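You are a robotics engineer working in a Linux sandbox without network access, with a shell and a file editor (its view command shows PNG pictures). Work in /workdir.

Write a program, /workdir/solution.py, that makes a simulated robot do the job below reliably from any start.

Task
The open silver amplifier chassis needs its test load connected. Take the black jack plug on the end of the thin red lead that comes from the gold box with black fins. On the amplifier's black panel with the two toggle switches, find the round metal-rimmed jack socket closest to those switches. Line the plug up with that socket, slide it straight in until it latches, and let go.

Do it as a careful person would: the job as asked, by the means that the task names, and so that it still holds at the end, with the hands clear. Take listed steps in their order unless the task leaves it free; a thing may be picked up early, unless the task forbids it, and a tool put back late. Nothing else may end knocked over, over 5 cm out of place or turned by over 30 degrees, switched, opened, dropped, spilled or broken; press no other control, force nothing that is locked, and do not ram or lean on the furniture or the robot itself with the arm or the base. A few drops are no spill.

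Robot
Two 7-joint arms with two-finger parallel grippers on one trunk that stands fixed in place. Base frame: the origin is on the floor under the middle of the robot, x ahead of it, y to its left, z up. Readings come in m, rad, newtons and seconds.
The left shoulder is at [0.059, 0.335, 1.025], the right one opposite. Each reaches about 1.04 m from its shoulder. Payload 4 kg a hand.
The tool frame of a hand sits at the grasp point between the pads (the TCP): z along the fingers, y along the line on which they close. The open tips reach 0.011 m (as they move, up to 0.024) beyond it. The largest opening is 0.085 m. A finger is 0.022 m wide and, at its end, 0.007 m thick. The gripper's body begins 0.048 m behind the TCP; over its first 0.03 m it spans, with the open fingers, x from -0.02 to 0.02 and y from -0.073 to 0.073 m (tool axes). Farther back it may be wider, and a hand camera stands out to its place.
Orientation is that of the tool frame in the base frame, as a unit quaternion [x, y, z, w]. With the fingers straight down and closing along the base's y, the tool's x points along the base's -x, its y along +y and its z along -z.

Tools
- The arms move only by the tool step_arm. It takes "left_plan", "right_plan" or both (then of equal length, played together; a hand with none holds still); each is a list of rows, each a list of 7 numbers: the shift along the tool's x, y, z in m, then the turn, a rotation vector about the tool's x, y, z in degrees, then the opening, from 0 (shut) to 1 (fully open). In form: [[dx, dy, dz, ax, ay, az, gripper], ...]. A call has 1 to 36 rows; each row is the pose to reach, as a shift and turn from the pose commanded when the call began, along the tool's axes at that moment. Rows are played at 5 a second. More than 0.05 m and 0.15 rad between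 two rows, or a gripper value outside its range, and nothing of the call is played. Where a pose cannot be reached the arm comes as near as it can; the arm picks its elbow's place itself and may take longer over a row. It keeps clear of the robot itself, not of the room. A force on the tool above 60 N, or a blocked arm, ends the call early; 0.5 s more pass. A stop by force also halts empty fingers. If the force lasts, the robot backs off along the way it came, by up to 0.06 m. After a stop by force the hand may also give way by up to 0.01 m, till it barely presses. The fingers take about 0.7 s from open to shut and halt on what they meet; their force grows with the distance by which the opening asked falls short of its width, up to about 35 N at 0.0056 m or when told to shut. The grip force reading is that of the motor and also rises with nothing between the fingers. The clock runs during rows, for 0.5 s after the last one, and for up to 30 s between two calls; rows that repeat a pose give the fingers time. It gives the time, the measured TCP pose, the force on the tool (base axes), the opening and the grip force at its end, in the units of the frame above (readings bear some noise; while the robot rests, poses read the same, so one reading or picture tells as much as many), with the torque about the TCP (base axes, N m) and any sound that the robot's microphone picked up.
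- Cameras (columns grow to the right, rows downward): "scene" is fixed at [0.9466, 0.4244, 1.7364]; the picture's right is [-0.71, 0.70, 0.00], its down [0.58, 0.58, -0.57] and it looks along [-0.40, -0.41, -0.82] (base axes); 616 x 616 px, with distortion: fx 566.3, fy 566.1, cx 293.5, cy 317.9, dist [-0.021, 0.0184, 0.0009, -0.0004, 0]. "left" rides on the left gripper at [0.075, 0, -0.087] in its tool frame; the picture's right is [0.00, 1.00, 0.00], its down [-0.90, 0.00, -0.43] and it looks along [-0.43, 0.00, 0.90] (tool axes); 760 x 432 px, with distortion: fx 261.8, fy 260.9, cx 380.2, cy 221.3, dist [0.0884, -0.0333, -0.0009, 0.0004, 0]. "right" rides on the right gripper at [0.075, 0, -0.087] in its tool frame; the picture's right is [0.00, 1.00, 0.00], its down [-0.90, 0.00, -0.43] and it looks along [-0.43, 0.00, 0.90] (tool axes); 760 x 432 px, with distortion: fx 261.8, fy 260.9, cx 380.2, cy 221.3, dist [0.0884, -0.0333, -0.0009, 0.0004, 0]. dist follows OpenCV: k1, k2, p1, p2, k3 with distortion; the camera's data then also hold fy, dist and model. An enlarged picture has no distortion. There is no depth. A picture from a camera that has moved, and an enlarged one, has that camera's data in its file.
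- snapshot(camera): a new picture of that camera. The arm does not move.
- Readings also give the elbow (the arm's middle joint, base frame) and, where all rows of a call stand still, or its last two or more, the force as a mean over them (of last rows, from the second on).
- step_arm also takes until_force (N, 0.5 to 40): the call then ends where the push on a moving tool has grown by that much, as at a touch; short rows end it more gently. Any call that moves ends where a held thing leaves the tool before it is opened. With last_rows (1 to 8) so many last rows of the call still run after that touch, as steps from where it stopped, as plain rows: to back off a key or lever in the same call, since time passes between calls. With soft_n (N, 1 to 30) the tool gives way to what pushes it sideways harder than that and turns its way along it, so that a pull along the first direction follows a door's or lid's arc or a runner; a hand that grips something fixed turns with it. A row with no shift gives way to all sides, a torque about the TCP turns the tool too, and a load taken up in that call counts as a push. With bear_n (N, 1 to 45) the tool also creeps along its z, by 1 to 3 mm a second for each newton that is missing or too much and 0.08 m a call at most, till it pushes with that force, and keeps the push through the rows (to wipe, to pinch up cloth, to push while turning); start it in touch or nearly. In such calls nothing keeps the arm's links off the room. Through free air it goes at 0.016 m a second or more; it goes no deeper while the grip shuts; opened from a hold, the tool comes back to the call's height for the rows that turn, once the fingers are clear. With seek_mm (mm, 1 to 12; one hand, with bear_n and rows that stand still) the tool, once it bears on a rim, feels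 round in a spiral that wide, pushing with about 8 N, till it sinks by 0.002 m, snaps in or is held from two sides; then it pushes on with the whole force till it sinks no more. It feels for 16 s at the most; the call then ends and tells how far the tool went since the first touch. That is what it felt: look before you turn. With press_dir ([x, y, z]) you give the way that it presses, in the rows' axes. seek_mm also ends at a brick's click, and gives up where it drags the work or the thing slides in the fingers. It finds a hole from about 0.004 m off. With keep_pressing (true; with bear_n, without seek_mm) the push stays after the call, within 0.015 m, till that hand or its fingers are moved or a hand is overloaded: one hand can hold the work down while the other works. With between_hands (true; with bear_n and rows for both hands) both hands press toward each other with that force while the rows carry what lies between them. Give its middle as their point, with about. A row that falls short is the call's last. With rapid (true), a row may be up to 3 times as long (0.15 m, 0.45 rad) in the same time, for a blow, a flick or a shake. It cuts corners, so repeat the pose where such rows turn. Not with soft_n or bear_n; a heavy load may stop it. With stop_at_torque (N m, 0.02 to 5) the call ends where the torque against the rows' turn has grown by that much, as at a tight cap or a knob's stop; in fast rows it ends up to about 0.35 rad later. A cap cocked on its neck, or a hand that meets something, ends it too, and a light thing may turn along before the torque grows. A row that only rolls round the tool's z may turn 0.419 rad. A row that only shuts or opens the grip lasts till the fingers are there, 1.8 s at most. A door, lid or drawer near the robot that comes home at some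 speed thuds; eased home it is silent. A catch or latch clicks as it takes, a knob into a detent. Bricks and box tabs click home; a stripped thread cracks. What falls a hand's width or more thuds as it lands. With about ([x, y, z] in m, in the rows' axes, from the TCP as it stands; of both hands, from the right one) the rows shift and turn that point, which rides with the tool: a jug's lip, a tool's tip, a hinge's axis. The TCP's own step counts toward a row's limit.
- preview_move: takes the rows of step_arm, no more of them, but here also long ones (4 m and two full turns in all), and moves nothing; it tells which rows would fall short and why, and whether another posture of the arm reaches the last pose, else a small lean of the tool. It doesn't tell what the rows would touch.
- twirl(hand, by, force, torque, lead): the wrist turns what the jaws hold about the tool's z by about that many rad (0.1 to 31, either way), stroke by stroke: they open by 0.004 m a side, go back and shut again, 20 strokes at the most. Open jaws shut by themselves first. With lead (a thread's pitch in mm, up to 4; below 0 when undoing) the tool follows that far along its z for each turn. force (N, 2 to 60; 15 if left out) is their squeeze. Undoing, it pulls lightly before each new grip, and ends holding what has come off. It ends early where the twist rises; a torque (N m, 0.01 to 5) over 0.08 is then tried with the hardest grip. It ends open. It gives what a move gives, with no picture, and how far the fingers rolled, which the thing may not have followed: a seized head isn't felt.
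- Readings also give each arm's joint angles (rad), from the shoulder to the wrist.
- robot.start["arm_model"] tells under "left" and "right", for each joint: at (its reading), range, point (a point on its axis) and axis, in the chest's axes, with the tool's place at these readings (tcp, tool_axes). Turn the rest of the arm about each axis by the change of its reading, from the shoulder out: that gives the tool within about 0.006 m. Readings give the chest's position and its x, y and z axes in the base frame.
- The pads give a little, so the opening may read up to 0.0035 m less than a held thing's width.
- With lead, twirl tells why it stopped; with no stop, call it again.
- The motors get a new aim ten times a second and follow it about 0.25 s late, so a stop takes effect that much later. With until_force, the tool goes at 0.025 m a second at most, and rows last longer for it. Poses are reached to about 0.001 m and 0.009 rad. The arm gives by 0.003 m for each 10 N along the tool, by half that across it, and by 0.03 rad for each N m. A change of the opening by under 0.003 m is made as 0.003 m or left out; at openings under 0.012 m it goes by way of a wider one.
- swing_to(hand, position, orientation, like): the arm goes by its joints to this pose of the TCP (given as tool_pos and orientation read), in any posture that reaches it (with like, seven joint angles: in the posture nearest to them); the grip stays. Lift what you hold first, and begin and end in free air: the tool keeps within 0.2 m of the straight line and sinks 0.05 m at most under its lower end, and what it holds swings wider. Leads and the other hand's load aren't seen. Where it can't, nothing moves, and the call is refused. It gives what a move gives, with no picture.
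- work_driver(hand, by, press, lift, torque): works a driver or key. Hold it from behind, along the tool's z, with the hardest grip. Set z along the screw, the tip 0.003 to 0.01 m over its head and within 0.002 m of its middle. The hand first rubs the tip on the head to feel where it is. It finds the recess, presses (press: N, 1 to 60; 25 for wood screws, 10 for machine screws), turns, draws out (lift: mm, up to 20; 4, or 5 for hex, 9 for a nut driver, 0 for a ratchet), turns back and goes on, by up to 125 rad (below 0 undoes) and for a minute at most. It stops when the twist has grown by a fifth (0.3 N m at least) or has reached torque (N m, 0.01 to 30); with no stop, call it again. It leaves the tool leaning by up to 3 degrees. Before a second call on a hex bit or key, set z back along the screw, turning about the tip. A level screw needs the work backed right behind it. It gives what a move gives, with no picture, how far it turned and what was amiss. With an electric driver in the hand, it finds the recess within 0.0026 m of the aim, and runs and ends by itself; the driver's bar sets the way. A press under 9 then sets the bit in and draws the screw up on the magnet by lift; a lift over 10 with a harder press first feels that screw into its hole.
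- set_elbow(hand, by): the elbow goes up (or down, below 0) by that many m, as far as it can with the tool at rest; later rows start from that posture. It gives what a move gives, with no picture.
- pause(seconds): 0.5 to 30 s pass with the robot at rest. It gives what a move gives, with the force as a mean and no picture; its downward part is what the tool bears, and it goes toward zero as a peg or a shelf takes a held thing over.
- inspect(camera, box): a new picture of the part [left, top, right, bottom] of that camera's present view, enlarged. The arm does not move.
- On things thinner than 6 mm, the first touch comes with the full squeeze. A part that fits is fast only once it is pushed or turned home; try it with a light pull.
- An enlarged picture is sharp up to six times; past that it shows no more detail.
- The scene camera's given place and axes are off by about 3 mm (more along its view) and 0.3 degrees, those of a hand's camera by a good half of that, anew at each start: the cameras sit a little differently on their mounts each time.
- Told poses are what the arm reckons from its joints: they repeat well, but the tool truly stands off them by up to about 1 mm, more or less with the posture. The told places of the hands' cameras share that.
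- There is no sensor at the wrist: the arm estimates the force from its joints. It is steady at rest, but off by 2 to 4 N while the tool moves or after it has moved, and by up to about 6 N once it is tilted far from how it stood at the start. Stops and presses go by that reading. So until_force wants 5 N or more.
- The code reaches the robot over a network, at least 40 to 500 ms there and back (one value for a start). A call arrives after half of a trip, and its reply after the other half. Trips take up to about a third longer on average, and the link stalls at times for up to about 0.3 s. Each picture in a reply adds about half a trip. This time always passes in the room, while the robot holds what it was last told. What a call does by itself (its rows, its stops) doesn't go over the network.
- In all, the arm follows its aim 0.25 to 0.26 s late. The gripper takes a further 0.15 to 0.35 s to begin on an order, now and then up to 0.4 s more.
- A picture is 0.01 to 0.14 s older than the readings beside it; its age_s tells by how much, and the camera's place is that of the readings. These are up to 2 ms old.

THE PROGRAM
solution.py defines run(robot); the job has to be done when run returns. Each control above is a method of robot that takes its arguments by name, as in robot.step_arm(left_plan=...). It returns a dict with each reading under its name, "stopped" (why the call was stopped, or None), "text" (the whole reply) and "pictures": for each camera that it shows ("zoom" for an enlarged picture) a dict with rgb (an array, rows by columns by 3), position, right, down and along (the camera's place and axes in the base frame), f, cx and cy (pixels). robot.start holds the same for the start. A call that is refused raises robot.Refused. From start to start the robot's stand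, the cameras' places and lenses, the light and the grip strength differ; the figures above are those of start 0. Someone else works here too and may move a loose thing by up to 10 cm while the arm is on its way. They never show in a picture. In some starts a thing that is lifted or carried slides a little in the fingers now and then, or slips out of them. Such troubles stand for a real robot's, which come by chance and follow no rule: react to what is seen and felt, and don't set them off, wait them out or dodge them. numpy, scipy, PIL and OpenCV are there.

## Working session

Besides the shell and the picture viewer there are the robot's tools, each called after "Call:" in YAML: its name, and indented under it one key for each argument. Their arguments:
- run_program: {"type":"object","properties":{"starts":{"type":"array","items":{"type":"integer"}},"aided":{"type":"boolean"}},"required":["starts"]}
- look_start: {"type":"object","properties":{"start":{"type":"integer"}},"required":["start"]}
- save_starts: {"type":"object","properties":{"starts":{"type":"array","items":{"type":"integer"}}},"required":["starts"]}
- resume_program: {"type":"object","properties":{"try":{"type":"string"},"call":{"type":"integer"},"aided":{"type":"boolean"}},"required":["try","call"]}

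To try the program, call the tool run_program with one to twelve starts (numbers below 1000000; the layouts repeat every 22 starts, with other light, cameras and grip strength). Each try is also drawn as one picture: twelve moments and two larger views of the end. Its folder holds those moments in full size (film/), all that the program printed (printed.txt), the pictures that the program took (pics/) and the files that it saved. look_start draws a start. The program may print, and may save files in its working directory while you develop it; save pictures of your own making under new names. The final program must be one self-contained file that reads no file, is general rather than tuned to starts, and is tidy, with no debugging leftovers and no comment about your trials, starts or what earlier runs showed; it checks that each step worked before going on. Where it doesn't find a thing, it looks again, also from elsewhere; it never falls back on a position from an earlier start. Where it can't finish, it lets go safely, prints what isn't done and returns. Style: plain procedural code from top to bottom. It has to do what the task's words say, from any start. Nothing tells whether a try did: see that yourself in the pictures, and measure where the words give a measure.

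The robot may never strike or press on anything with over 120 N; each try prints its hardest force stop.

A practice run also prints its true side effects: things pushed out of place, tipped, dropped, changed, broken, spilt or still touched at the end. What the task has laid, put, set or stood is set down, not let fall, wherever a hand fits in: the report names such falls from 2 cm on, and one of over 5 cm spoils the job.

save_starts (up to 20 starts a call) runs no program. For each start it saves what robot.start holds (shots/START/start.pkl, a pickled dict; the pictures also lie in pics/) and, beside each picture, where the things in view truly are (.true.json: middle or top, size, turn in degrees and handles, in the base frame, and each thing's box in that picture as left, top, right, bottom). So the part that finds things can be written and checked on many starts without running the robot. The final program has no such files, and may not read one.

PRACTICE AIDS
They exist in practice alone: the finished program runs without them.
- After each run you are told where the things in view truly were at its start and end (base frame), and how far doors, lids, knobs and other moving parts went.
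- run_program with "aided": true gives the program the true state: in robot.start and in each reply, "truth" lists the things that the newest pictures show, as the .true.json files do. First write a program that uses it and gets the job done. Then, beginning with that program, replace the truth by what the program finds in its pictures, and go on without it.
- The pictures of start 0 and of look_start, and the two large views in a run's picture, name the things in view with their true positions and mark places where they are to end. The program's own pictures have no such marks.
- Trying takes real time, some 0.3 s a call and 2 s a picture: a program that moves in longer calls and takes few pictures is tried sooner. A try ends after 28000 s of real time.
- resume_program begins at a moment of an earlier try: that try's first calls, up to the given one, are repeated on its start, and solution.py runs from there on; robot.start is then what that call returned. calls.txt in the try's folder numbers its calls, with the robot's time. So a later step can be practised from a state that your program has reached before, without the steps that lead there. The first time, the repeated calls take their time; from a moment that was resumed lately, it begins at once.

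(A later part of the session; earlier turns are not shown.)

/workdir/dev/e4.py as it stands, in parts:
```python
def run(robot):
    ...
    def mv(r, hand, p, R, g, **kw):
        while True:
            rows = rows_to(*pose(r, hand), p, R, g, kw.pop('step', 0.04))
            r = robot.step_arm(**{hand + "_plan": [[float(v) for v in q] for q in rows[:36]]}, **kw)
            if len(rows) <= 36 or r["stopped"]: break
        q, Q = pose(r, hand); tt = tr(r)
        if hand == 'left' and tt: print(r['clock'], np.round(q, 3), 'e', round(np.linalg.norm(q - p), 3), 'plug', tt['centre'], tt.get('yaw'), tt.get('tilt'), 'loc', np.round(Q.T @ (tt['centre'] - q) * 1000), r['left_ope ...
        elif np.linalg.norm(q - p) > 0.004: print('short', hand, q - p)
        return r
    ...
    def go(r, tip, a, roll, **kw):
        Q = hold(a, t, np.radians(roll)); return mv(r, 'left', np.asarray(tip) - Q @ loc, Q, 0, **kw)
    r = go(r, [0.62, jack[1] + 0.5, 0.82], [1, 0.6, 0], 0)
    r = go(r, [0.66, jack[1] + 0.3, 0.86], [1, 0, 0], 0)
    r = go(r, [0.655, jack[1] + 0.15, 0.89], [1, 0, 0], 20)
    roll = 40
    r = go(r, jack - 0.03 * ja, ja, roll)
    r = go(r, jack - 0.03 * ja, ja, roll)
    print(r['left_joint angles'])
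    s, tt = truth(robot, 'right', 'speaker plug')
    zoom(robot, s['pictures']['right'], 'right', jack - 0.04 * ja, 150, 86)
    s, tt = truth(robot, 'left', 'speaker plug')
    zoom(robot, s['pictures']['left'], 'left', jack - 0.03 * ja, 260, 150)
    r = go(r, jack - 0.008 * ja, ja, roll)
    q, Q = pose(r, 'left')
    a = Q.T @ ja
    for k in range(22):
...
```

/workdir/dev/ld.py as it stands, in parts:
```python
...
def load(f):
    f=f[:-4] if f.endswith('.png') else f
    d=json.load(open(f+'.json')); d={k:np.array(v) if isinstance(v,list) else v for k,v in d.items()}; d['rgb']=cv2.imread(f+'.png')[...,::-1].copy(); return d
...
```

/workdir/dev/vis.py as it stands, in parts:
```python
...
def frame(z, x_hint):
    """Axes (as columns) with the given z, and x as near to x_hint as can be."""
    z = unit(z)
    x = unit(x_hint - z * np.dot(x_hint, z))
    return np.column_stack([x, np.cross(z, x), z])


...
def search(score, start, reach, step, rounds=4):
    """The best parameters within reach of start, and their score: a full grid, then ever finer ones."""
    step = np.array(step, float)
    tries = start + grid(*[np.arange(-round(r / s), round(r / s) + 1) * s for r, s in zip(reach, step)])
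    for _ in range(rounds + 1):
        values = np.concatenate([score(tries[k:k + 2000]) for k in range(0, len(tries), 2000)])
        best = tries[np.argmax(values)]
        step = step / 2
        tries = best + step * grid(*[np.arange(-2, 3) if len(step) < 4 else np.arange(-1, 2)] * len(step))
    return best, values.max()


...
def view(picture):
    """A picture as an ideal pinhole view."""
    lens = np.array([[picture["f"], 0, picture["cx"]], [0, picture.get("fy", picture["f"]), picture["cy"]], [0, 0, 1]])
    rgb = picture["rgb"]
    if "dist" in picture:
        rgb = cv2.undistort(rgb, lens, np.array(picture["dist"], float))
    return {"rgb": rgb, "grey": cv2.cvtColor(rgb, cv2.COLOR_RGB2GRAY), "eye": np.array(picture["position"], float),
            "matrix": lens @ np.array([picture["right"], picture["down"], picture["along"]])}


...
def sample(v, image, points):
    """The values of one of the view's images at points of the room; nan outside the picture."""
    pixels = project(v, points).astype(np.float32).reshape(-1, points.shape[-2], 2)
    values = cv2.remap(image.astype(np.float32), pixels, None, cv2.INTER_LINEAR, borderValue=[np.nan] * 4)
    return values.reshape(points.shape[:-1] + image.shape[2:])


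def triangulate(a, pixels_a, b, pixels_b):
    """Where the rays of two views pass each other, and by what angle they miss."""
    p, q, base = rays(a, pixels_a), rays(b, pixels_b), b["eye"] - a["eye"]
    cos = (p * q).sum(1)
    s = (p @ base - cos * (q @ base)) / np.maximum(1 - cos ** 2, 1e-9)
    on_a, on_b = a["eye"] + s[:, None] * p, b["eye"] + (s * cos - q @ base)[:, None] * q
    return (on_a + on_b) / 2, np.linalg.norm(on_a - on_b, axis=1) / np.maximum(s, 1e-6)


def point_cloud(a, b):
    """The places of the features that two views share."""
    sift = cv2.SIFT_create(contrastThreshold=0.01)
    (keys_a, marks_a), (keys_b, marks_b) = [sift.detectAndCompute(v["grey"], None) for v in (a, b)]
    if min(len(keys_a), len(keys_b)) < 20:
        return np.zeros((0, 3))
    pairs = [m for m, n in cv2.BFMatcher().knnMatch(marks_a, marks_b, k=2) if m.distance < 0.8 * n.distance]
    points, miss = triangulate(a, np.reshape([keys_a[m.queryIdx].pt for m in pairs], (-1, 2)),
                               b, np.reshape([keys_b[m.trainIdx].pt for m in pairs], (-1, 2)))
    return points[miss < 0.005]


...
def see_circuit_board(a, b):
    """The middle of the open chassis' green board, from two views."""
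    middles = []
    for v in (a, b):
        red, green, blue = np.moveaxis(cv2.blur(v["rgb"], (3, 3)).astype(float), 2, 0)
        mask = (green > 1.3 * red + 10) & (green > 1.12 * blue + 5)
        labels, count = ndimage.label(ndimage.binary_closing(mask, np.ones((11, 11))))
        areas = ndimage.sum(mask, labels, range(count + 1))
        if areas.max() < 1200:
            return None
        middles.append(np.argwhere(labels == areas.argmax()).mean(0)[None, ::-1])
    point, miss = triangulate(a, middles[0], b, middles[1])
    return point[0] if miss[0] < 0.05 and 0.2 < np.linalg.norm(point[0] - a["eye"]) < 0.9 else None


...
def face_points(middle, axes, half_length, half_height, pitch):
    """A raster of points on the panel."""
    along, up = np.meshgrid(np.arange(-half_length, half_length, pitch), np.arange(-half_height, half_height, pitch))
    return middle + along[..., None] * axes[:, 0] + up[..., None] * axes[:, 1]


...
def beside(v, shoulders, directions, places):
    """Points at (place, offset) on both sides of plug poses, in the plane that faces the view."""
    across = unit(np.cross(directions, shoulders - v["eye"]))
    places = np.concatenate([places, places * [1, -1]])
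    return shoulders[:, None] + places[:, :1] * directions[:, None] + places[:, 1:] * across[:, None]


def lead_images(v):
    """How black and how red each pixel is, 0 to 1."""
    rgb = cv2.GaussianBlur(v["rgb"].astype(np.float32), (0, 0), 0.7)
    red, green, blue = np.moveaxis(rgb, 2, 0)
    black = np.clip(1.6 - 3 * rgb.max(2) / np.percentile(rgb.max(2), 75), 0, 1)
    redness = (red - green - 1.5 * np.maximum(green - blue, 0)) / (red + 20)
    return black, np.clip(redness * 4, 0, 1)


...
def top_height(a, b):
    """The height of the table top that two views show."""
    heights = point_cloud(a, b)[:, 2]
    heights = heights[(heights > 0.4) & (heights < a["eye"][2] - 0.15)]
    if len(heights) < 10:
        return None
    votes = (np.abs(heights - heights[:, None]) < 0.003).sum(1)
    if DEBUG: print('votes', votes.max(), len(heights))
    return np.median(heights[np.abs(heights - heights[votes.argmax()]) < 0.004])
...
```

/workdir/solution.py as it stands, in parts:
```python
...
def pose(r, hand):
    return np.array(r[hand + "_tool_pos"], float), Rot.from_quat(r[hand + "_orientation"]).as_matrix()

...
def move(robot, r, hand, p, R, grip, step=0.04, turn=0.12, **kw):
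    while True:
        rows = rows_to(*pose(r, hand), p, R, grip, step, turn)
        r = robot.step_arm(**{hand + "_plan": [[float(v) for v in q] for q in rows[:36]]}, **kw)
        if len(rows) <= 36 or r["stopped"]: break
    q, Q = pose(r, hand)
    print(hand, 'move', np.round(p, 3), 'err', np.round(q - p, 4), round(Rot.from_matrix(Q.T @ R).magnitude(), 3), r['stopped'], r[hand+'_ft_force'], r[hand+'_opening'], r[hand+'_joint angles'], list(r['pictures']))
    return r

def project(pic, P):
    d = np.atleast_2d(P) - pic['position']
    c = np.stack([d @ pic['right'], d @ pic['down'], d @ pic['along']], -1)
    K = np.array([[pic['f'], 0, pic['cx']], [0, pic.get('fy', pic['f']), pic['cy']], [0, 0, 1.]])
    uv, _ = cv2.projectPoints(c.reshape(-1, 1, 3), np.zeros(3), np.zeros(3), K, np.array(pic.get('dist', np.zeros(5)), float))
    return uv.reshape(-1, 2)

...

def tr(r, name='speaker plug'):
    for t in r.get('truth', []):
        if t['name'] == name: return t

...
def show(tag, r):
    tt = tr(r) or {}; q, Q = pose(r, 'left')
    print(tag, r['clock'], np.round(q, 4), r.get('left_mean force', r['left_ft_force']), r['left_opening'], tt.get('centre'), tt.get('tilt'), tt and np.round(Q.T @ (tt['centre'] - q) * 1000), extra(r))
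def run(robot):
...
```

View /workdir/pics/m.png

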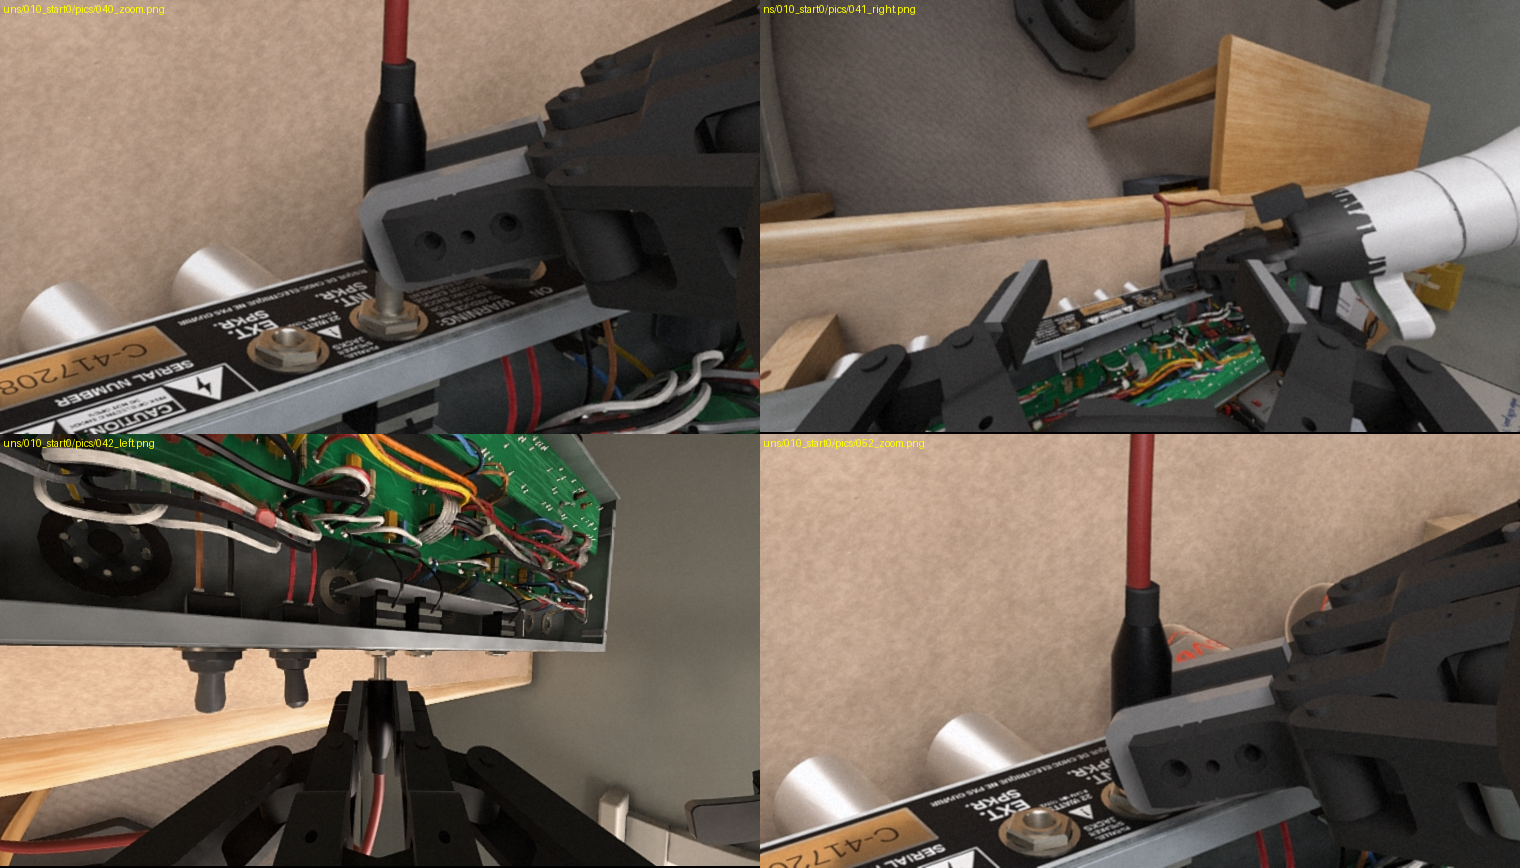

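```bash
cd /workdir; cat > dev/sol.py <<'E'
"""Plugs the test load's jack plug into the amplifier socket that is closest to the toggle switches.

The right hand's camera finds the socket and then watches it from the side. The left hand picks the plug
up, lines it up as seen by both hand cameras, pushes it home and lets go.
"""
import cv2
import numpy as np
from numpy.linalg import norm
from scipy import ndimage
from scipy.spatial.transform import Rotation

AHEAD, LEFT, UP = np.eye(3)

# The jack plug, measured from its shoulder (the barrel's front face) toward the tip: (place, radius) in m.
BARREL = [(-0.047, 0.0036), (-0.040, 0.0036), (-0.0395, 0.004), (-0.031, 0.0065), (-0.001, 0.0065)]
SHAFT = [(0.002, 0.00317), (0.022, 0.00317), (0.0239, 0.0022), (0.028, 0.00295), (0.031, 0.0007)]
SHAFT_LENGTH = 0.031
BARREL_RADIUS = 0.0065
WASHER_RADIUS = 0.0086      # a socket's metal rim
SOCKET_HEIGHT = 0.004       # how far its mouth stands out from the panel

CAMERA_PLACE = np.array([0.075, 0.0, -0.087])
CAMERA_TILT = np.radians(25.45)
LEFT_SHOULDER = np.array([0.059, 0.335, 1.025])
GRASP_POSTURE = [0.1, 0.8, -0.1, 1.4, 0.75, 1.0, -2.2]
LEAN = np.radians(28)       # the hand leans back over the lead, so that it stays clear of the panel
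AJAR = 0.38                 # the opening round the barrel

now = {}                    # the robot's newest readings


class NotDone(Exception):
    """A step has failed for good; the message says which."""


# ---------------------------------------------------------------- geometry

def unit(v):
    return v / norm(v, axis=-1, keepdims=True)


def frame(z, x_hint):
    """Axes (as columns) with the given z, and x as near to x_hint as can be."""
    z = unit(z)
    x = unit(x_hint - z * (x_hint @ z))
    return np.column_stack([x, np.cross(z, x), z])


def direction(yaw):
    return np.stack([np.cos(yaw), np.sin(yaw), 0 * yaw], -1)


def circle(count):
    return direction(np.arange(count) * 2 * np.pi / count)[:, :2]


def grid(*axes):
    return np.stack(np.meshgrid(*axes, indexing="ij"), -1).reshape(-1, len(axes))


def best_of(score, tries):
    values = np.concatenate([score(tries[k:k + 1000]) for k in range(0, len(tries), 1000)])
    return tries[values.argmax()], values.max()


def search(score, start, reach, step, rounds=3):
    """The best parameters within reach of start, and their score: a full grid, then ever finer ones."""
    counts = np.round(np.divide(reach, step))
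    best, value = best_of(score, start + step * grid(*[np.arange(-n, n + 1) for n in counts]))
    for k in range(1, rounds + 1):
        best, value = best_of(score, best + np.divide(step, 2 ** k) * grid(*[np.arange(-2, 3)] * len(step)))
    return best, value


# ---------------------------------------------------------------- pictures

def view(picture):
    """A picture as an ideal pinhole view."""
    lens = np.array([[picture["f"], 0, picture["cx"]], [0, picture.get("fy", picture["f"]), picture["cy"]], [0, 0, 1]])
    rgb = picture["rgb"]
    if "dist" in picture:
        rgb = cv2.undistort(rgb, lens, np.array(picture["dist"], float))
    return {"rgb": rgb, "grey": cv2.cvtColor(rgb, cv2.COLOR_RGB2GRAY), "eye": np.array(picture["position"], float),
            "matrix": lens @ np.array([picture["right"], picture["down"], picture["along"]])}


def project(v, points):
    q = (points - v["eye"]) @ v["matrix"].T
    return q[..., :2] / np.maximum(q[..., 2:], 1e-6)


def rays(v, pixels):
    return unit(np.column_stack([pixels, np.ones(len(pixels))]) @ np.linalg.inv(v["matrix"]).T)


def sample(v, image, points):
    """The values of one of the view's images at points of the room; nan outside the picture."""
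    pixels = project(v, points).astype(np.float32).reshape(-1, points.shape[-2], 2)
    values = cv2.remap(image.astype(np.float32), pixels, None, cv2.INTER_LINEAR, borderValue=[np.nan] * 4)
    return values.reshape(points.shape[:-1] + image.shape[2:])


def triangulate(a, pixels_a, b, pixels_b):
    """Where the rays of two views pass each other, and by what angle they miss."""
    p, q, base = rays(a, pixels_a), rays(b, pixels_b), b["eye"] - a["eye"]
    cos = (p * q).sum(1)
    s = (p @ base - cos * (q @ base)) / np.maximum(1 - cos ** 2, 1e-9)
    on_a, on_b = a["eye"] + s[:, None] * p, b["eye"] + (s * cos - q @ base)[:, None] * q
    return (on_a + on_b) / 2, norm(on_a - on_b, axis=1) / np.maximum(s, 1e-6)


def point_cloud(a, b):
    """The places of the features that two views share."""
    sift = cv2.SIFT_create(contrastThreshold=0.01)
    (keys_a, marks_a), (keys_b, marks_b) = [sift.detectAndCompute(v["grey"], None) for v in (a, b)]
    if min(len(keys_a), len(keys_b)) < 20:
        return np.zeros((0, 3))
    pairs = [m for m, n in cv2.BFMatcher().knnMatch(marks_a, marks_b, k=2) if m.distance < 0.8 * n.distance]
    points, miss = triangulate(a, np.reshape([keys_a[m.queryIdx].pt for m in pairs], (-1, 2)),
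                               b, np.reshape([keys_b[m.trainIdx].pt for m in pairs], (-1, 2)))
    return points[miss < 0.005]


# ---------------------------------------------------------------- seeing the amplifier

def see_circuit_board(a, b):
    """The middle of the open chassis' green board, from two views."""
    middles = []
    for v in (a, b):
        red, green, blue = np.moveaxis(cv2.blur(v["rgb"], (3, 3)).astype(float), 2, 0)
        mask = (green > 1.3 * red + 10) & (green > 1.12 * blue + 5)
        labels, count = ndimage.label(ndimage.binary_closing(mask, np.ones((11, 11))))
        areas = ndimage.sum(mask & (labels > 0), labels, range(count + 1))
        if areas.max() < 1200:
            return None
        middles.append(np.argwhere(labels == areas.argmax()).mean(0)[None, ::-1])
    point, miss = triangulate(a, middles[0], b, middles[1])
    return point[0] if miss[0] < 0.05 and 0.2 < norm(point[0] - a["eye"]) < 0.9 else None


def see_panel(a, b, near):
    """The upright printed face near a place: its middle and its axes (along, up, inward)."""
    points = point_cloud(a, b)
    points = points[(np.abs(points - near) < [0.2, 0.35, 0.08]).all(1)]
    if len(points) < 40:
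        return None
    flat, best = points[:, :2], np.zeros(len(points), bool)
    for i, j in np.random.default_rng(0).integers(len(points), size=(400, 2)):
        line = flat[j] - flat[i]
        on_line = np.abs((flat - flat[i]) @ [-line[1], line[0]]) < 0.001 * norm(line)
        if on_line.sum() > best.sum():
            best = on_line
    if best.sum() < 40:
        return None
    for _ in range(3):
        middle = points[best].mean(0)
        normal = np.linalg.svd(flat[best] - middle[:2], full_matrices=False)[2][1]
        best = np.abs((flat - middle[:2]) @ normal) < 0.001
    inward = np.append(normal, 0) * np.sign(normal @ (middle - a["eye"])[:2])
    return middle, np.column_stack([np.cross(UP, inward), UP, inward])


def face_points(middle, axes, half_length, half_height, pitch):
    """A raster of points on the panel."""
    along, up = np.meshgrid(np.arange(-half_length, half_length, pitch), np.arange(-half_height, half_height, pitch))
    return middle + along[..., None] * axes[:, 0] + up[..., None] * axes[:, 1]


def see_washers(views, middle, axes):
    """Round bright washers on the black panel: their places, how clear each is, and which have a dark hole."""
    pitch = 0.0005
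    points = face_points(middle, axes, 0.22, 0.035, pitch)
    edges, holes = [], []
    for v in views:
        face = np.log(sample(v, v["grey"], points) + 10)
        rings = {mm: np.array([np.roll(face, (-round(dy), -round(dx)), (0, 1)) for dx, dy in circle(32) * mm / 1000 / pitch])
                 for mm in np.arange(6, 12.5, 0.5)}
        edges.append([np.nan_to_num(np.clip((rings[mm - 1] - rings[mm + 1]) / 0.6, -1, 1)).mean(0) for mm in np.arange(8, 11, 0.5)])
        holes.append(np.median(rings[6], 0) - ndimage.minimum_filter(cv2.blur(np.nan_to_num(face), (5, 5)), 5))
    score = np.mean(edges, 0).max(0)
    found = (score == ndimage.maximum_filter(score, 31)) & (score > 0.6)
    return points[found], score[found], np.mean(holes, 0)[found] > 0.8


def see_socket(views, middle, axes):
    """The socket that is closest to the pair of toggle switches."""
    places, scores, hollow = see_washers(views, middle, axes)
    sockets = places[hollow & (scores > 0.75)]
    solid = np.flatnonzero(~hollow)
    pairs = [[i, j] for i in solid for j in solid
             if 0.018 < (places[j] - places[i]) @ axes[:, 0] < 0.05 and abs(places[j, 2] - places[i, 2]) < 0.004]
    switches = max(pairs, key=lambda pair: scores[pair].sum(), default=None)
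    print('washers', np.round(scores[hollow], 2), np.round(np.sort(scores[~hollow])[::-1][:4], 2), switches and np.round(scores[switches], 2)) #D
    if switches is None or scores[switches].mean() < 0.75 or not len(sockets):
        return None
    return sockets[norm(sockets - places[switches].mean(0), axis=1).argmin()]


def see_rim(v, near, axes):
    """The exact middle of a socket's washer on the panel."""
    spokes = circle(72) @ axes[:, :2].T

    def edge(tries):
        middles = (near + tries[:, :2] @ axes[:, :2].T)[:, None]
        inside, outside = [sample(v, v["grey"], middles + (tries[:, 2, None, None] + d) * spokes) for d in (-0.0002, 0.0002)]
        return np.nan_to_num(np.tanh((inside - outside) / 60)).mean(1)

    best, score = search(edge, [0, 0, WASHER_RADIUS], [0.004, 0.004, 0.0004], [0.0002] * 3)
    print('rim', np.round(best * 1000, 2), round(score, 2)) #D
    return near + axes[:, :2] @ best[:2] if score > 0.45 else None


def print_pattern(v, points):
    """The fine light and dark of the print at a raster of points on the panel."""
    face = np.log(np.nan_to_num(sample(v, v["grey"], points)) + 30)
    return np.tanh(4 * (cv2.GaussianBlur(face, (0, 0), 1.2) - cv2.GaussianBlur(face, (0, 0), 6)))


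def tied_to_panel(v, socket):
    """The view with its camera's error taken out, so that the panel's print lies where it was first seen."""
    pitch, margin, axes = 0.00025, 0.016, socket["axes"]
    for _ in range(2):
        seen = print_pattern(v, face_points(socket["print middle"], axes, 0.035 + margin, 0.018 + margin, pitch))
        likeness = cv2.matchTemplate(seen, socket["print"], cv2.TM_CCOEFF_NORMED)
        _, score, _, (column, row) = cv2.minMaxLoc(likeness[1:-1, 1:-1])
        dy, dx = np.gradient(likeness[row:row + 3, column:column + 3].astype(float))
        curve = [np.gradient(dx, axis=1)[1, 1], np.gradient(dx, axis=0)[1, 1], np.gradient(dy, axis=1)[1, 1], np.gradient(dy, axis=0)[1, 1]]
        fraction = np.clip(-np.linalg.pinv(np.reshape(curve, (2, 2)) * [[2, 1], [1, 2]]) @ [dx[1, 1], dy[1, 1]], -1, 1)
        offset = axes[:, :2] @ ((np.array([column, row]) + 1 + fraction) * pitch - margin)
        sight = unit(socket["mouth"] - v["eye"])
        v = dict(v, eye=v["eye"] - offset + sight * (offset @ sight))
        print(' tie', round(score, 2), np.round(offset * 1000, 2), end='') #D
    print() #D
    return v if score > 0.25 else None


# ---------------------------------------------------------------- seeing the plug

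def beside(v, shoulders, ways, places):
    """Points at (place, offset) on both sides of plug poses, in the plane that faces the view."""
    across = unit(np.cross(ways, shoulders - v["eye"]))
    places = np.concatenate([places, places * [1, -1]])
    return shoulders[:, None] + places[:, :1] * ways[:, None] + places[:, 1:] * across[:, None]


def black_and_red(v):
    """How black and how red each pixel is, 0 to 1."""
    rgb = cv2.GaussianBlur(v["rgb"].astype(np.float32), (0, 0), 0.7)
    red, green, blue = np.moveaxis(rgb, 2, 0)
    black = np.clip(1.6 - 3 * rgb.max(2) / np.percentile(rgb.max(2), 75), 0, 1)
    redness = (red - green - 1.5 * np.maximum(green - blue, 0)) / (red + 20)
    return black, np.clip(redness * 4, 0, 1)


def plug_likeness(v, black, red, shoulders, ways):
    """A black barrel of the right size that lies free, with a thin red lead at its back."""
    def mean(image, along, across):
        return np.nan_to_num(sample(v, image, beside(v, shoulders, ways, grid(along, across)))).mean(1)

    barrel = mean(black, np.linspace(-0.03, -0.003, 7), [0.0015, 0.004])
    boot = mean(black, [-0.044, -0.04, -0.036], [0.001])
    flanks = mean(black, np.linspace(-0.045, 0, 7), [0.0105])
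    ahead = mean(black, [0.004, 0.009, 0.016], [0.0055])
    lead = mean(red, [-0.052, -0.056, -0.06], [0.0007]) - mean(red, [-0.052, -0.056, -0.06], [0.008])
    return np.minimum(barrel + 0.5 * boot - flanks - 0.5 * ahead, 3 * lead) / 1.5 + 0.2 * barrel


def see_lying_plug(views, height):
    """The plug on a top of about the given height: its shoulder and the way that it points."""
    images = [black_and_red(v) for v in views]

    def likeness(tries, count=len(views)):
        ways = direction(tries[:, 3])
        return np.mean([plug_likeness(views[k], *images[k], tries[:, :3] + 0.02 * ways, ways) for k in range(count)], 0)

    v, (black, red) = views[0], images[0]
    scale = norm(v["matrix"][0]) / (v["eye"][2] - height)
    near_red = ndimage.distance_transform_edt(red < 0.4) < 0.035 * scale
    depth = ndimage.distance_transform_edt(black > 0.5)
    spots = np.argwhere(near_red & (depth > 0.002 * scale) & (depth < 0.008 * scale) & (depth == ndimage.maximum_filter(depth, 3)))
    if not len(spots):
        return None
    lines = rays(v, spots[::len(spots) // 600 + 1, ::-1])
    middles = v["eye"] + lines * (height + BARREL_RADIUS - v["eye"][2]) / np.minimum(lines[:, 2:], -0.1)
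    yaws = np.arange(0, 2 * np.pi, 0.1)
    best, _ = best_of(lambda t: likeness(t, 1), np.column_stack([np.repeat(middles, len(yaws), 0), np.tile(yaws, len(middles))]))
    slide = np.append((best[:3] - v["eye"]) / (best[2] - v["eye"][2]), 0)
    best, _ = best_of(likeness, best + np.arange(-0.03, 0.04, 0.002)[:, None] * slide)
    best, score = search(likeness, best, [0.004, 0.004, 0.002, 0.1], [0.001, 0.001, 0.002, 0.05], 1)
    print('lying', np.round(best, 4), round(score, 2)) #D
    return (best[:3] + 0.02 * direction(best[3]), direction(best[3])) if score > 0.6 else None


def top_height(a, b):
    """The height of the table top that two views show."""
    heights = point_cloud(a, b)[:, 2]
    heights = heights[(heights > 0.4) & (heights < a["eye"][2] - 0.15)]
    if len(heights) < 10:
        return None
    votes = (np.abs(heights - heights[:, None]) < 0.003).sum(1)
    return np.median(heights[np.abs(heights - heights[votes.argmax()]) < 0.004])


# ---------------------------------------------------------------- moving and looking

def pose(hand):
    return np.array(now[hand + "_tool_pos"], float), Rotation.from_quat(now[hand + "_orientation"]).as_matrix()


def step(robot, hand, rows, **options):
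    now.update(robot.step_arm(**{hand + "_plan": np.array(rows, float).tolist()}, **options))


def move(robot, hand, position, axes, opening, pace=0.04, **options):
    """Goes straight to a pose, by pace m a row; true if it got there."""
    here, turned = pose(hand)
    shift, turn = turned.T @ (position - here), Rotation.from_matrix(turned.T @ axes).as_rotvec()
    count = min(36, int(max(norm(shift), norm(turn) / 3) / pace) + 1)
    step(robot, hand, [[*shift * k / count, *np.degrees(turn) * k / count, opening] for k in range(1, count + 1)], **options)
    if now["stopped"] or norm(pose(hand)[0] - position) > 0.003: print('  short', hand, np.round(position, 3), np.round(pose(hand)[0] - position, 4), now["stopped"]) #D
    return not now["stopped"] and norm(pose(hand)[0] - position) < 0.005


def look(robot, hand, target=None, times=1):
    """A view from a hand's camera, enlarged round a target if one is given."""
    v = view(robot.snapshot(camera=hand)["pictures"][hand])
    if target is None:
        return v
    size = np.array(v["grey"].shape[::-1])
    half = size / times / 2
    middle = np.clip(project(v, target), half, size - half)
    return view(robot.inspect(camera=hand, box=[int(c) for c in (*middle - half, *middle + half)])["pictures"]["zoom"])


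def look_from(robot, hand, eye, target, top, times=1):
    """Takes a hand's camera to a place, with the picture's top toward top, and looks at a target."""
    axes = frame(target - eye, top) @ Rotation.from_rotvec([0, CAMERA_TILT, 0]).as_matrix()
    move(robot, hand, eye - axes @ CAMERA_PLACE, axes, 1)
    return look(robot, hand, target if times > 1 else None, times)


def grip_axes(way, roll=0.0):
    """The tool's axes for holding a plug that points this way, rolled about it from upright toward its left."""
    side = np.cross(UP, way)
    back = UP * np.cos(roll) + side * np.sin(roll)
    return frame(way * np.sin(LEAN) - back * np.cos(LEAN), way)


# ---------------------------------------------------------------- the steps of the job

def find_socket(robot):
    """The wanted socket: its mouth, the panel's axes, and the print round it."""
    for y, lift in ((-0.28, 0.0), (-0.16, 0.02), (-0.42, 0.04), (-0.28, -0.02)):
        board = see_circuit_board(*[look_from(robot, "right", np.array([0.45, y + dy, 1.18]), np.array([0.85, y + dy, 0.92]), -UP)
                                    for dy in (0.06, -0.06)])
        if board is None:
            continue
        views = [look_from(robot, "right", board + [-0.37, dy, 0.065 + lift], board + [-0.12, dy, 0.025], -UP, 2) for dy in (-0.03, 0.06)]
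        panel = see_panel(*views, board)
        if panel is None:
            continue
        middle, axes = panel
        washer = see_socket(views, middle, axes)
        if washer is None:
            continue
        close = look_from(robot, "right", washer - 0.23 * axes[:, 2], washer, -UP, 5)
        washer = see_rim(close, washer, axes)
        if washer is None:
            continue
        print_middle = np.array([*washer[:2], middle[2]])
        print('socket', np.round(washer, 4), round(np.degrees(np.arctan2(axes[1, 2], axes[0, 2])), 2), np.round(middle, 4)) #D
        return {"mouth": washer - SOCKET_HEIGHT * axes[:, 2], "axes": axes, "print middle": print_middle,
                "print": print_pattern(close, face_points(print_middle, axes, 0.035, 0.018, 0.00025))}
    raise NotDone("the socket next to the toggle switches was not found")


def watch(robot, socket):
    """Sets the right camera above and to the right of the socket, out of the left hand's way."""
    mouth, axes = socket["mouth"], socket["axes"]
    move(robot, "right", pose("right")[0] + 0.15 * UP, pose("right")[1], 1)
    look_from(robot, "right", mouth + axes @ [-0.17, 0.21, -0.14], mouth + axes @ [-0.02, -0.02, -0.08], -axes[:, 2])
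    return tied_to_panel(look(robot, "right", mouth - 0.03 * axes[:, 2], 5), socket)


def find_plug(robot):
    """The lying plug's shoulder and the way that it points."""
    for x, y in ((0.57, 0.31), (0.5, 0.12), (0.5, 0.48)):
        views = [look_from(robot, "left", np.array([x, y + dy, 1.1]), np.array([x + 0.12, y + dy, 0.75]), -AHEAD) for dy in (-0.06, 0.06)]
        height = top_height(*views)
        plug = None if height is None else see_lying_plug(views, height)
        if plug is not None:
            return plug
    raise NotDone("the plug was not found")


def grasp_point(shoulder, way):
    """Where the TCP goes so that the fingers' ends clear the table and stay behind the plug's shoulder."""
    behind = 0.024 * np.sin(LEAN) + 0.011 * np.cos(LEAN) + 0.004
    above = 0.024 * np.cos(LEAN) + 0.011 * np.sin(LEAN) - BARREL_RADIUS
    return shoulder - behind * way + above * UP


def run(robot):
    now.update(robot.start)
    socket = find_socket(robot)
    watch(robot, socket)
    shoulder, way = find_plug(robot)
    axes = grip_axes(way)
    point = grasp_point(shoulder, way)
    now.update(robot.swing_to(hand="left", position=(point + 0.08 * UP).tolist(), orientation=Rotation.from_matrix(axes).as_quat().tolist(), like=GRASP_POSTURE))
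    look(robot, "left", shoulder - 0.01 * way, 3); T(robot, 'left')
    move(robot, "left", point + 0.02 * UP, axes, AJAR, 0.02)
    look(robot, "left", shoulder - 0.01 * way, 2); T(robot, 'left')
    move(robot, "left", point - 0.015 * UP, axes, AJAR, 0.002, until_force=6)
    print('touch', pose('left')[0], now['left_ft_force'])
    move(robot, "left", pose('left')[0] + 0.0015 * UP, axes, AJAR)
    print('back', pose('left')[0], now['left_ft_force'])
    look(robot, "left", shoulder - 0.01 * way, 2); T(robot, 'left')
    step(robot, "left", [[0] * 7])
    print('grip', now['left_opening'], now['left_grip_force'], now['left_ft_force'])
    held = axes.T @ (shoulder - point)
    move(robot, "left", pose('left')[0] + 0.05 * UP, axes, 0, 0.02)
    mouth, A = socket["mouth"], socket["axes"]
    for roll in np.radians(np.arange(25, 56, 2)):
        R = grip_axes(A[:, 2], roll)
        if norm(mouth - R @ held - 0.31 * R[:, 2] - LEFT_SHOULDER) < 0.70: break
    print('roll', np.degrees(roll))
    for off, r in (([0.3, -0.04, -0.045], 0), ([0, 0, -0.045], roll), ([0, 0, -0.025], roll)):
        R = grip_axes(A[:, 2], r)
        move(robot, "left", mouth + A @ off - SHAFT_LENGTH * A[:, 2] - R @ held, R, 0, 0.025)
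        print('carry', now['left_opening'], now['left_ft_force'], now['left_joint angles']); T(robot, 'left')
        if r:
            tip = mouth + A @ off
            a = look(robot, "right", tip - 0.02 * A[:, 2], 5); b = look(robot, "left", (tip + mouth) / 2 - 0.01 * A[:, 2], 2.3)
            tied_to_panel(a, socket); tied_to_panel(b, socket)
            import pickle; pickle.dump((socket, pose('left'), held, a, b), open('fit%d.pkl' % (-off[2] * 1000), 'wb'))


def T(robot, cam): #D
    if 'truth' not in robot.start: return #D
    for t in robot.snapshot(camera=cam).get('truth', []): #D
        if t['name'] == 'speaker plug': q, Q = pose('left'); print('   truth', t['centre'], t['tilt'], np.round(Q.T @ (t['centre'] - q) * 1000)) #D
E
cp dev/sol.py solution.py; python3 -c "import solution"
```

```text
(no output)
```

Call:
run_program:
  starts: [8,9,10]
  aided: true

```text
start 8: the program ran to its end; ended at 65 s after 51 calls; force stops 0; side effects: load plug is still touched; picture: runs/012_start8/film.png
truly, at the start (base frame, m): speaker plug middle [0.628, 0.38, 0.752], turned -177.0 degrees; internal speaker jack middle [0.714, -0.324, 0.896], turned -91.0 degrees; fuse cap middle [0.694, -0.2, 0.896], turned -91.0 degrees; amplifier power switch middle [0.689, -0.257, 0.886], turned to -18.0 degrees (shut -18.0, open 18.0); amplifier standby switch middle [0.688, -0.284, 0.892], turned to 18.0 degrees (shut -18.0, open 18.0); power valve middle [0.736, -0.163, 0.831], turned -91.0 degrees; power valve middle [0.734, -0.233, 0.831], turned -91.0 degrees; rectifier valve middle [0.737, -0.097, 0.833], turned -91.0 degrees; valve shield middle [0.732, -0.318, 0.836], turned -91.0 degrees
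truly, at the end (base frame, m): speaker plug middle [0.634, -0.322, 0.895], turned -87.0 degrees; internal speaker jack middle [0.714, -0.324, 0.896], turned -91.0 degrees; amplifier standby switch middle [0.688, -0.284, 0.892], turned to 18.0 degrees (shut -18.0, open 18.0); amplifier power switch middle [0.689, -0.257, 0.886], turned to -18.0 degrees (shut -18.0, open 18.0); fuse cap middle [0.694, -0.2, 0.896], turned -91.0 degrees; valve shield middle [0.732, -0.318, 0.836], turned -91.0 degrees; valve shield middle [0.731, -0.363, 0.836], turned -91.0 degrees; power valve middle [0.734, -0.233, 0.831], turned -91.0 degrees; valve shield middle [0.73, -0.408, 0.836], turned -91.0 degrees; amplifier chassis middle [0.786, -0.331, 0.858], turned -91.0 degrees; power valve middle [0.736, -0.163, 0.831], turned -91.0 degrees; valve shield middle [0.728, -0.494, 0.836], turned -91.0 degrees; valve shield middle [0.727, -0.541, 0.836], turned -91.0 degrees; rectifier valve middle [0.737, -0.097, 0.833], turned -91.0 degrees; fibreboard middle [0.804, -0.406, 0.753], turned -91.0 degrees; valve shield middle [0.726, -0.586, 0.836], turned -91.0 degrees
truly, parts that move: amplifier power switch turns from -18 (shut) to 18 (open) degrees: -18 at the start, -18 to -18 on the way, -18 at the end; amplifier standby switch turns from -18 (shut) to 18 (open) degrees: 18 at the start, 18 to 18 on the way, 18 at the end; bass knob turns from -140 (shut) to 140 (open) degrees: -50 at the start, -50 to -50 on the way, -50 at the end; reverb knob turns from -140 (shut) to 140 (open) degrees: -50 at the start, -50 to -50 on the way, -50 at the end; treble knob turns from -140 (shut) to 140 (open) degrees: -50 at the start, -50 to -50 on the way, -50 at the end; right power valve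 retainer turns from 0 (shut) to 14 (open) degrees: -0 at the start, -0 to -0 on the way, -0 at the end; left power valve retainer turns from 0 (shut) to 14 (open) degrees: -0 at the start, -0 to -0 on the way, -0 at the end; rectifier retainer turns from 0 (shut) to 14 (open) degrees: -0 at the start, -0 to -0 on the way, -0 at the end
washers [0.96 0.99] [0.91 0.87] [0.91 0.87]
rim [-0.45  0.2   8.6 ] 0.93
socket [ 0.6986 -0.3241  0.8959] -1.51 [ 0.6995 -0.2907  0.8887]
 tie 0.71 [-0.07 -2.82  6.05] tie 0.73 [-0.   -0.12  0.13]
lying [0.6281 0.3649 0.752  1.6   ] 1.14
   truth [0.628, 0.38, 0.752] 90 [-28.   1.  98.]
   truth [0.628, 0.38, 0.752] 90 [-1. -0. 44.]
  short left [0.628 0.36  0.757] [0.0003 0.0001 0.014 ] stopped in row 15 (left hand): the force on the tool changed by as much as was asked; the commanded pose now lies on the row's line, as far along as the tool got
touch [0.6286 0.36   0.7709] [-2.2, -1.4, 2.2]
back [0.6282 0.3603 0.7722] [-0.3, -2.2, 1.5]
   truth [0.628, 0.38, 0.752] 90 [ 8.  0. 27.]
grip 0.0133 21.9 [-0.7, -1.5, 1.4]
roll 31.0
carry 0.0133 [-2.4, 0.8, -1.1] [0.469, 0.771, -0.429, 1.497, 0.97, 0.756, -1.384]
   truth [0.621, -0.022, 0.855] 92 [ 8.  1. 26.]
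carry 0.0133 [-1.1, 1.1, -0.8] [0.698, 1.016, -0.52, 0.998, 0.895, 0.593, -1.545]
   truth [0.613, -0.323, 0.895] 92 [ 8. -0. 27.]
 tie 0.05 [  0.06   2.43 -10.79] tie 0.05 [ 0.37 13.99 10.27]
 tie 0.38 [0.03 1.26 3.62] tie 0.57 [0.   0.06 0.08]
carry 0.0128 [-0.6, 0.8, -0.7] [0.674, 1.052, -0.552, 0.923, 0.866, 0.623, -1.475]
   truth [0.634, -0.322, 0.897] 91 [ 9.  1. 26.]
 tie 0.49 [-0.07 -2.73  5.84] tie 0.5 [0.   0.12 0.07]
 tie 0.35 [0.06 2.28 4.56] tie 0.64 [-0.01 -0.22  0.32]

start 9: the program ran to its end; ended at 57 s after 51 calls; force stops 0; side effects: load plug is still touched; picture: runs/012_start9/film.png
truly, at the start (base frame, m): speaker plug middle [0.628, 0.43, 0.752], turned -177.0 degrees; internal speaker jack middle [0.714, -0.274, 0.896], turned -91.0 degrees; fuse cap middle [0.694, -0.15, 0.896], turned -91.0 degrees; amplifier power switch middle [0.689, -0.207, 0.886], turned to -18.0 degrees (shut -18.0, open 18.0); amplifier standby switch middle [0.688, -0.234, 0.892], turned to 18.0 degrees (shut -18.0, open 18.0); power valve middle [0.734, -0.183, 0.831], turned -91.0 degrees; power valve middle [0.736, -0.113, 0.831], turned -91.0 degrees; rectifier valve middle [0.737, -0.047, 0.833], turned -91.0 degrees; valve shield middle [0.732, -0.268, 0.836], turned -91.0 degrees; valve shield middle [0.731, -0.313, 0.836], turned -91.0 degrees; amplifier chassis middle [0.786, -0.281, 0.858], turned -91.0 degrees; valve shield middle [0.73, -0.358, 0.836], turned -91.0 degrees
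truly, at the end (base frame, m): speaker plug middle [0.641, -0.271, 0.897], turned -81.0 degrees; internal speaker jack middle [0.714, -0.274, 0.896], turned -91.0 degrees; amplifier standby switch middle [0.688, -0.234, 0.892], turned to 18.0 degrees (shut -18.0, open 18.0); amplifier power switch middle [0.689, -0.207, 0.886], turned to -18.0 degrees (shut -18.0, open 18.0); driver valve middle [0.732, -0.268, 0.843], turned -91.0 degrees; fuse cap middle [0.694, -0.15, 0.896], turned -91.0 degrees; valve shield middle [0.732, -0.268, 0.836], turned -91.0 degrees; valve shield middle [0.731, -0.313, 0.836], turned -91.0 degrees; power valve middle [0.734, -0.183, 0.831], turned -91.0 degrees; valve shield middle [0.73, -0.358, 0.836], turned -91.0 degrees; amplifier chassis middle [0.786, -0.281, 0.858], turned -91.0 degrees; power valve middle [0.736, -0.113, 0.831], turned -91.0 degrees; valve shield middle [0.728, -0.444, 0.836], turned -91.0 degrees; valve shield middle [0.727, -0.491, 0.836], turned -91.0 degrees; rectifier valve middle [0.737, -0.047, 0.833], turned -91.0 degrees; fibreboard middle [0.804, -0.356, 0.753], turned -91.0 degrees
truly, parts that move: amplifier power switch turns from -18 (shut) to 18 (open) degrees: -18 at the start, -18 to -18 on the way, -18 at the end; amplifier standby switch turns from -18 (shut) to 18 (open) degrees: 18 at the start, 18 to 18 on the way, 18 at the end; bass knob turns from -140 (shut) to 140 (open) degrees: -50 at the start, -50 to -50 on the way, -50 at the end; treble knob turns from -140 (shut) to 140 (open) degrees: -50 at the start, -50 to -50 on the way, -50 at the end; reverb knob turns from -140 (shut) to 140 (open) degrees: -50 at the start, -50 to -50 on the way, -50 at the end; volume knob turns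 from -140 (shut) to 140 (open) degrees: -140 at the start, -140 to -140 on the way, -140 at the end; right power valve retainer turns from 0 (shut) to 14 (open) degrees: -0 at the start, -0 to -0 on the way, -0 at the end; left power valve retainer turns from 0 (shut) to 14 (open) degrees: -0 at the start, -0 to -0 on the way, -0 at the end
washers [0.96 0.97] [0.97 0.84] [0.97 0.84]
rim [-0.05  1.13  8.65] 0.93
socket [ 0.7067 -0.2731  0.8969] -1.37 [ 0.7074 -0.2456  0.8878]
 tie 0.55 [  0.19   7.89 -10.13] tie 0.72 [-0.01 -0.23  0.55]
lying [0.6296 0.4161 0.752  1.575 ] 1.16
   truth [0.628, 0.43, 0.752] 90 [-30.  -1.  97.]
   truth [0.628, 0.43, 0.752] 90 [-2. -2. 44.]
  short left [0.63  0.411 0.757] [ 0.0002 -0.0006  0.0135] stopped in row 14 (left hand): the force on the tool changed by as much as was asked; the commanded pose now lies on the row's line, as far along as the tool got
touch [0.6298 0.4105 0.7704] [-1.1, 0.4, 0.5]
back [0.6298 0.4103 0.7717] [0.6, -0.2, -0.2]
   truth [0.628, 0.43, 0.752] 90 [ 8. -2. 27.]
grip 0.0132 30.3 [0.9, 0.2, -1.9]
roll 25.0
carry 0.0127 [-0.2, -1.3, -0.4] [0.342, 0.733, -0.476, 1.585, 1.012, 0.71, -1.372]
   truth [0.63, 0.03, 0.858] 93 [ 7. -2. 27.]
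carry 0.0127 [0.3, 0.3, -0.8] [0.627, 0.974, -0.571, 1.066, 0.925, 0.681, -1.497]
   truth [0.62, -0.27, 0.896] 93 [ 8.  0. 26.]
 tie 0.14 [  0.34  14.17 -11.12] tie 0.13 [-0.07 -2.92  1.48]
 tie 0.26 [ -0.16  -6.55 -15.3 ] tie 0.73 [-0.04 -1.53  3.23]
carry 0.0127 [0.1, 0.7, -0.1] [0.613, 1.011, -0.592, 0.984, 0.901, 0.712, -1.424]
   truth [0.641, -0.271, 0.897] 93 [ 8. -0. 26.]
 tie 0.52 [  0.19   7.96 -10.36] tie 0.7 [-0.01 -0.29  0.58]
 tie 0.14 [ 0.36 15.04  6.84] tie 0.24 [ -0.31 -12.92  10.61]

start 10: the program ran to its end; ended at 58 s after 51 calls; force stops 0; side effects: load plug is still touched; picture: runs/012_start10/film.png
truly, at the start (base frame, m): speaker plug middle [0.628, 0.33, 0.752], turned -177.0 degrees; internal speaker jack middle [0.714, -0.374, 0.896], turned -91.0 degrees; fuse cap middle [0.694, -0.25, 0.896], turned -91.0 degrees; amplifier power switch middle [0.689, -0.307, 0.886], turned to -18.0 degrees (shut -18.0, open 18.0); amplifier standby switch middle [0.688, -0.334, 0.892], turned to 18.0 degrees (shut -18.0, open 18.0)
truly, at the end (base frame, m): speaker plug middle [0.637, -0.372, 0.895], turned -87.0 degrees; internal speaker jack middle [0.714, -0.374, 0.896], turned -91.0 degrees; amplifier standby switch middle [0.688, -0.334, 0.892], turned to 18.0 degrees (shut -18.0, open 18.0); amplifier power switch middle [0.689, -0.307, 0.886], turned to -18.0 degrees (shut -18.0, open 18.0); fuse cap middle [0.694, -0.25, 0.896], turned -91.0 degrees; valve shield middle [0.732, -0.368, 0.836], turned -91.0 degrees; valve shield middle [0.731, -0.413, 0.836], turned -91.0 degrees; power valve middle [0.734, -0.283, 0.831], turned -91.0 degrees; valve shield middle [0.73, -0.458, 0.836], turned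 -91.0 degrees; amplifier chassis middle [0.786, -0.381, 0.858], turned -91.0 degrees; power valve middle [0.736, -0.213, 0.831], turned -91.0 degrees; valve shield middle [0.728, -0.544, 0.836], turned -91.0 degrees; valve shield middle [0.727, -0.591, 0.836], turned -91.0 degrees; rectifier valve middle [0.737, -0.147, 0.833], turned -91.0 degrees; fibreboard middle [0.804, -0.456, 0.753], turned -91.0 degrees; treble knob middle [0.88, -0.414, 0.89], turned to -50.0 degrees (shut -140.0, open 140.0)
truly, parts that move: amplifier power switch turns from -18 (shut) to 18 (open) degrees: -18 at the start, -18 to -18 on the way, -18 at the end; amplifier standby switch turns from -18 (shut) to 18 (open) degrees: 18 at the start, 18 to 18 on the way, 18 at the end; reverb knob turns from -140 (shut) to 140 (open) degrees: -50 at the start, -50 to -50 on the way, -50 at the end; bass knob turns from -140 (shut) to 140 (open) degrees: -50 at the start, -50 to -50 on the way, -50 at the end; treble knob turns from -140 (shut) to 140 (open) degrees: -50 at the start, -50 to -50 on the way, -50 at the end; right power valve retainer turns from 0 (shut) to 14 (open) degrees: -0 at the start, -0 to -0 on the way, -0 at the end; left power valve retainer turns from 0 (shut) to 14 (open) degrees: -0 at the start, -0 to -0 on the way, -0 at the end; rectifier retainer turns from 0 (shut) to 14 (open) degrees: -0 at the start, -0 to -0 on the way, -0 at the end
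washers [1. 1.] [0.93 0.85 0.62] [0.93 0.85]
rim [0.28 0.33 8.6 ] 0.94
socket [ 0.7026 -0.3734  0.895 ] -0.89 [ 0.7029 -0.3537  0.8901]
  short right [ 0.61  -0.486  1.02 ] [-0.0013  0.0068  0.002 ] None
 tie 0.65 [ 0.06  4.01 -3.57] tie 0.68 [-0.   -0.04  0.02]
lying [0.6285 0.3156 0.7468 1.6   ] 1.11
   truth [0.628, 0.33, 0.752] 90 [-27.  -0.  93.]
   truth [0.628, 0.33, 0.752] 90 [ 1. -0. 40.]
  short left [0.629 0.311 0.752] [0.     0.     0.0185] stopped in row 12 (left hand): the force on the tool changed by as much as was asked; the commanded pose now lies on the row's line, as far along as the tool got
touch [0.6287 0.3106 0.7701] [0.4, 0.3, 0.2]
back [0.6287 0.3108 0.7711] [0.0, -0.5, -1.7]
   truth [0.628, 0.33, 0.752] 90 [ 8. -0. 26.]
grip 0.0132 38.9 [-0.1, -0.3, -1.7]
roll 43.0
carry 0.0127 [-0.8, -0.2, -0.4] [0.567, 0.84, -0.412, 1.346, 0.915, 0.845, -1.361]
   truth [0.621, -0.072, 0.855] 93 [ 9. -0. 26.]
carry 0.0127 [-1.7, -0.3, -1.2] [0.726, 1.051, -0.428, 1.019, 0.897, 0.321, -1.698]
   truth [0.617, -0.372, 0.897] 93 [ 9.  1. 26.]
 tie 0.08 [ 0.06  4.11 -3.47] tie 0.09 [  0.25  15.99 -14.86]
 tie 0.59 [-0.02 -1.35 -2.08] tie 0.56 [-0.   -0.07  0.01]
carry 0.0127 [-0.2, 1.2, -1.7] [0.693, 1.094, -0.49, 0.939, 0.871, 0.37, -1.611]
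   truth [0.636, -0.373, 0.896] 93 [ 8.  2. 26.]
 tie 0.56 [ 0.07  4.25 -3.92] tie 0.61 [-0.   -0.09  0.04]
 tie 0.59 [-0.03 -1.71 -2.36] tie 0.6 [-0.   -0.21 -0.05]
```

```bash
cd /workdir; ls runs/012_start9 runs/012_start9/pics | tr '\n' ' '; python3 - <<'E'
import pickle,cv2,numpy as np
ims=[]
for s in (8,9,10):
    so,po,held,a,b=pickle.load(open(f'runs/012_start{s}/fit25.pkl','rb'))
    ims.append(np.hstack([a['rgb'][:430,:760],b['rgb'][:430,:760]]))
cv2.imwrite('pics/m.png',np.vstack(ims)[...,::-1])
E
```

```text
runs/012_start9: calls.txt film film.png fit25.pkl fit45.pkl pics printed.txt solution.py  runs/012_start9/pics: 000_left.json 000_left.png 000_right.json 000_right.png 000_scene.json 000_scene.png 002_right.json 002_right.png 004_right.json 004_right.png 007_right.json 007_right.png 008_zoom.json 008_zoom.png 010_right.json 010_right.png 011_zoom.json 011_zoom.png 013_right.json 013_right.png 014_zoom.json 014_zoom.png 018_right.json 018_right.png 019_right.json 019_right.png 020_zoom.json 020_zoom.png 022_left.json 022_left.png 025_left.json 025_left.png 028_left.json 028_left.png 029_zoom.json 029_zoom.png 030_left.json 030_left.png 032_left.json 032_left.png 033_zoom.json 033_zoom.png 034_left.json 034_left.png 038_left.json 038_left.png 039_zoom.json 039_zoom.png 040_left.json 040_left.png 045_left.json 045_left.png 047_left.json 047_left.png 048_right.json 048_right.png 049_zoom.json 049_zoom.png 050_left.json 050_left.png 051_zoom.json 051_zoom.png 053_left.json 053_left.png 054_right.json 054_right.png 055_zoom.json 055_zoom.png 056_left.json 056_left.png 058_zoom.json 058_zoom.png 
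```

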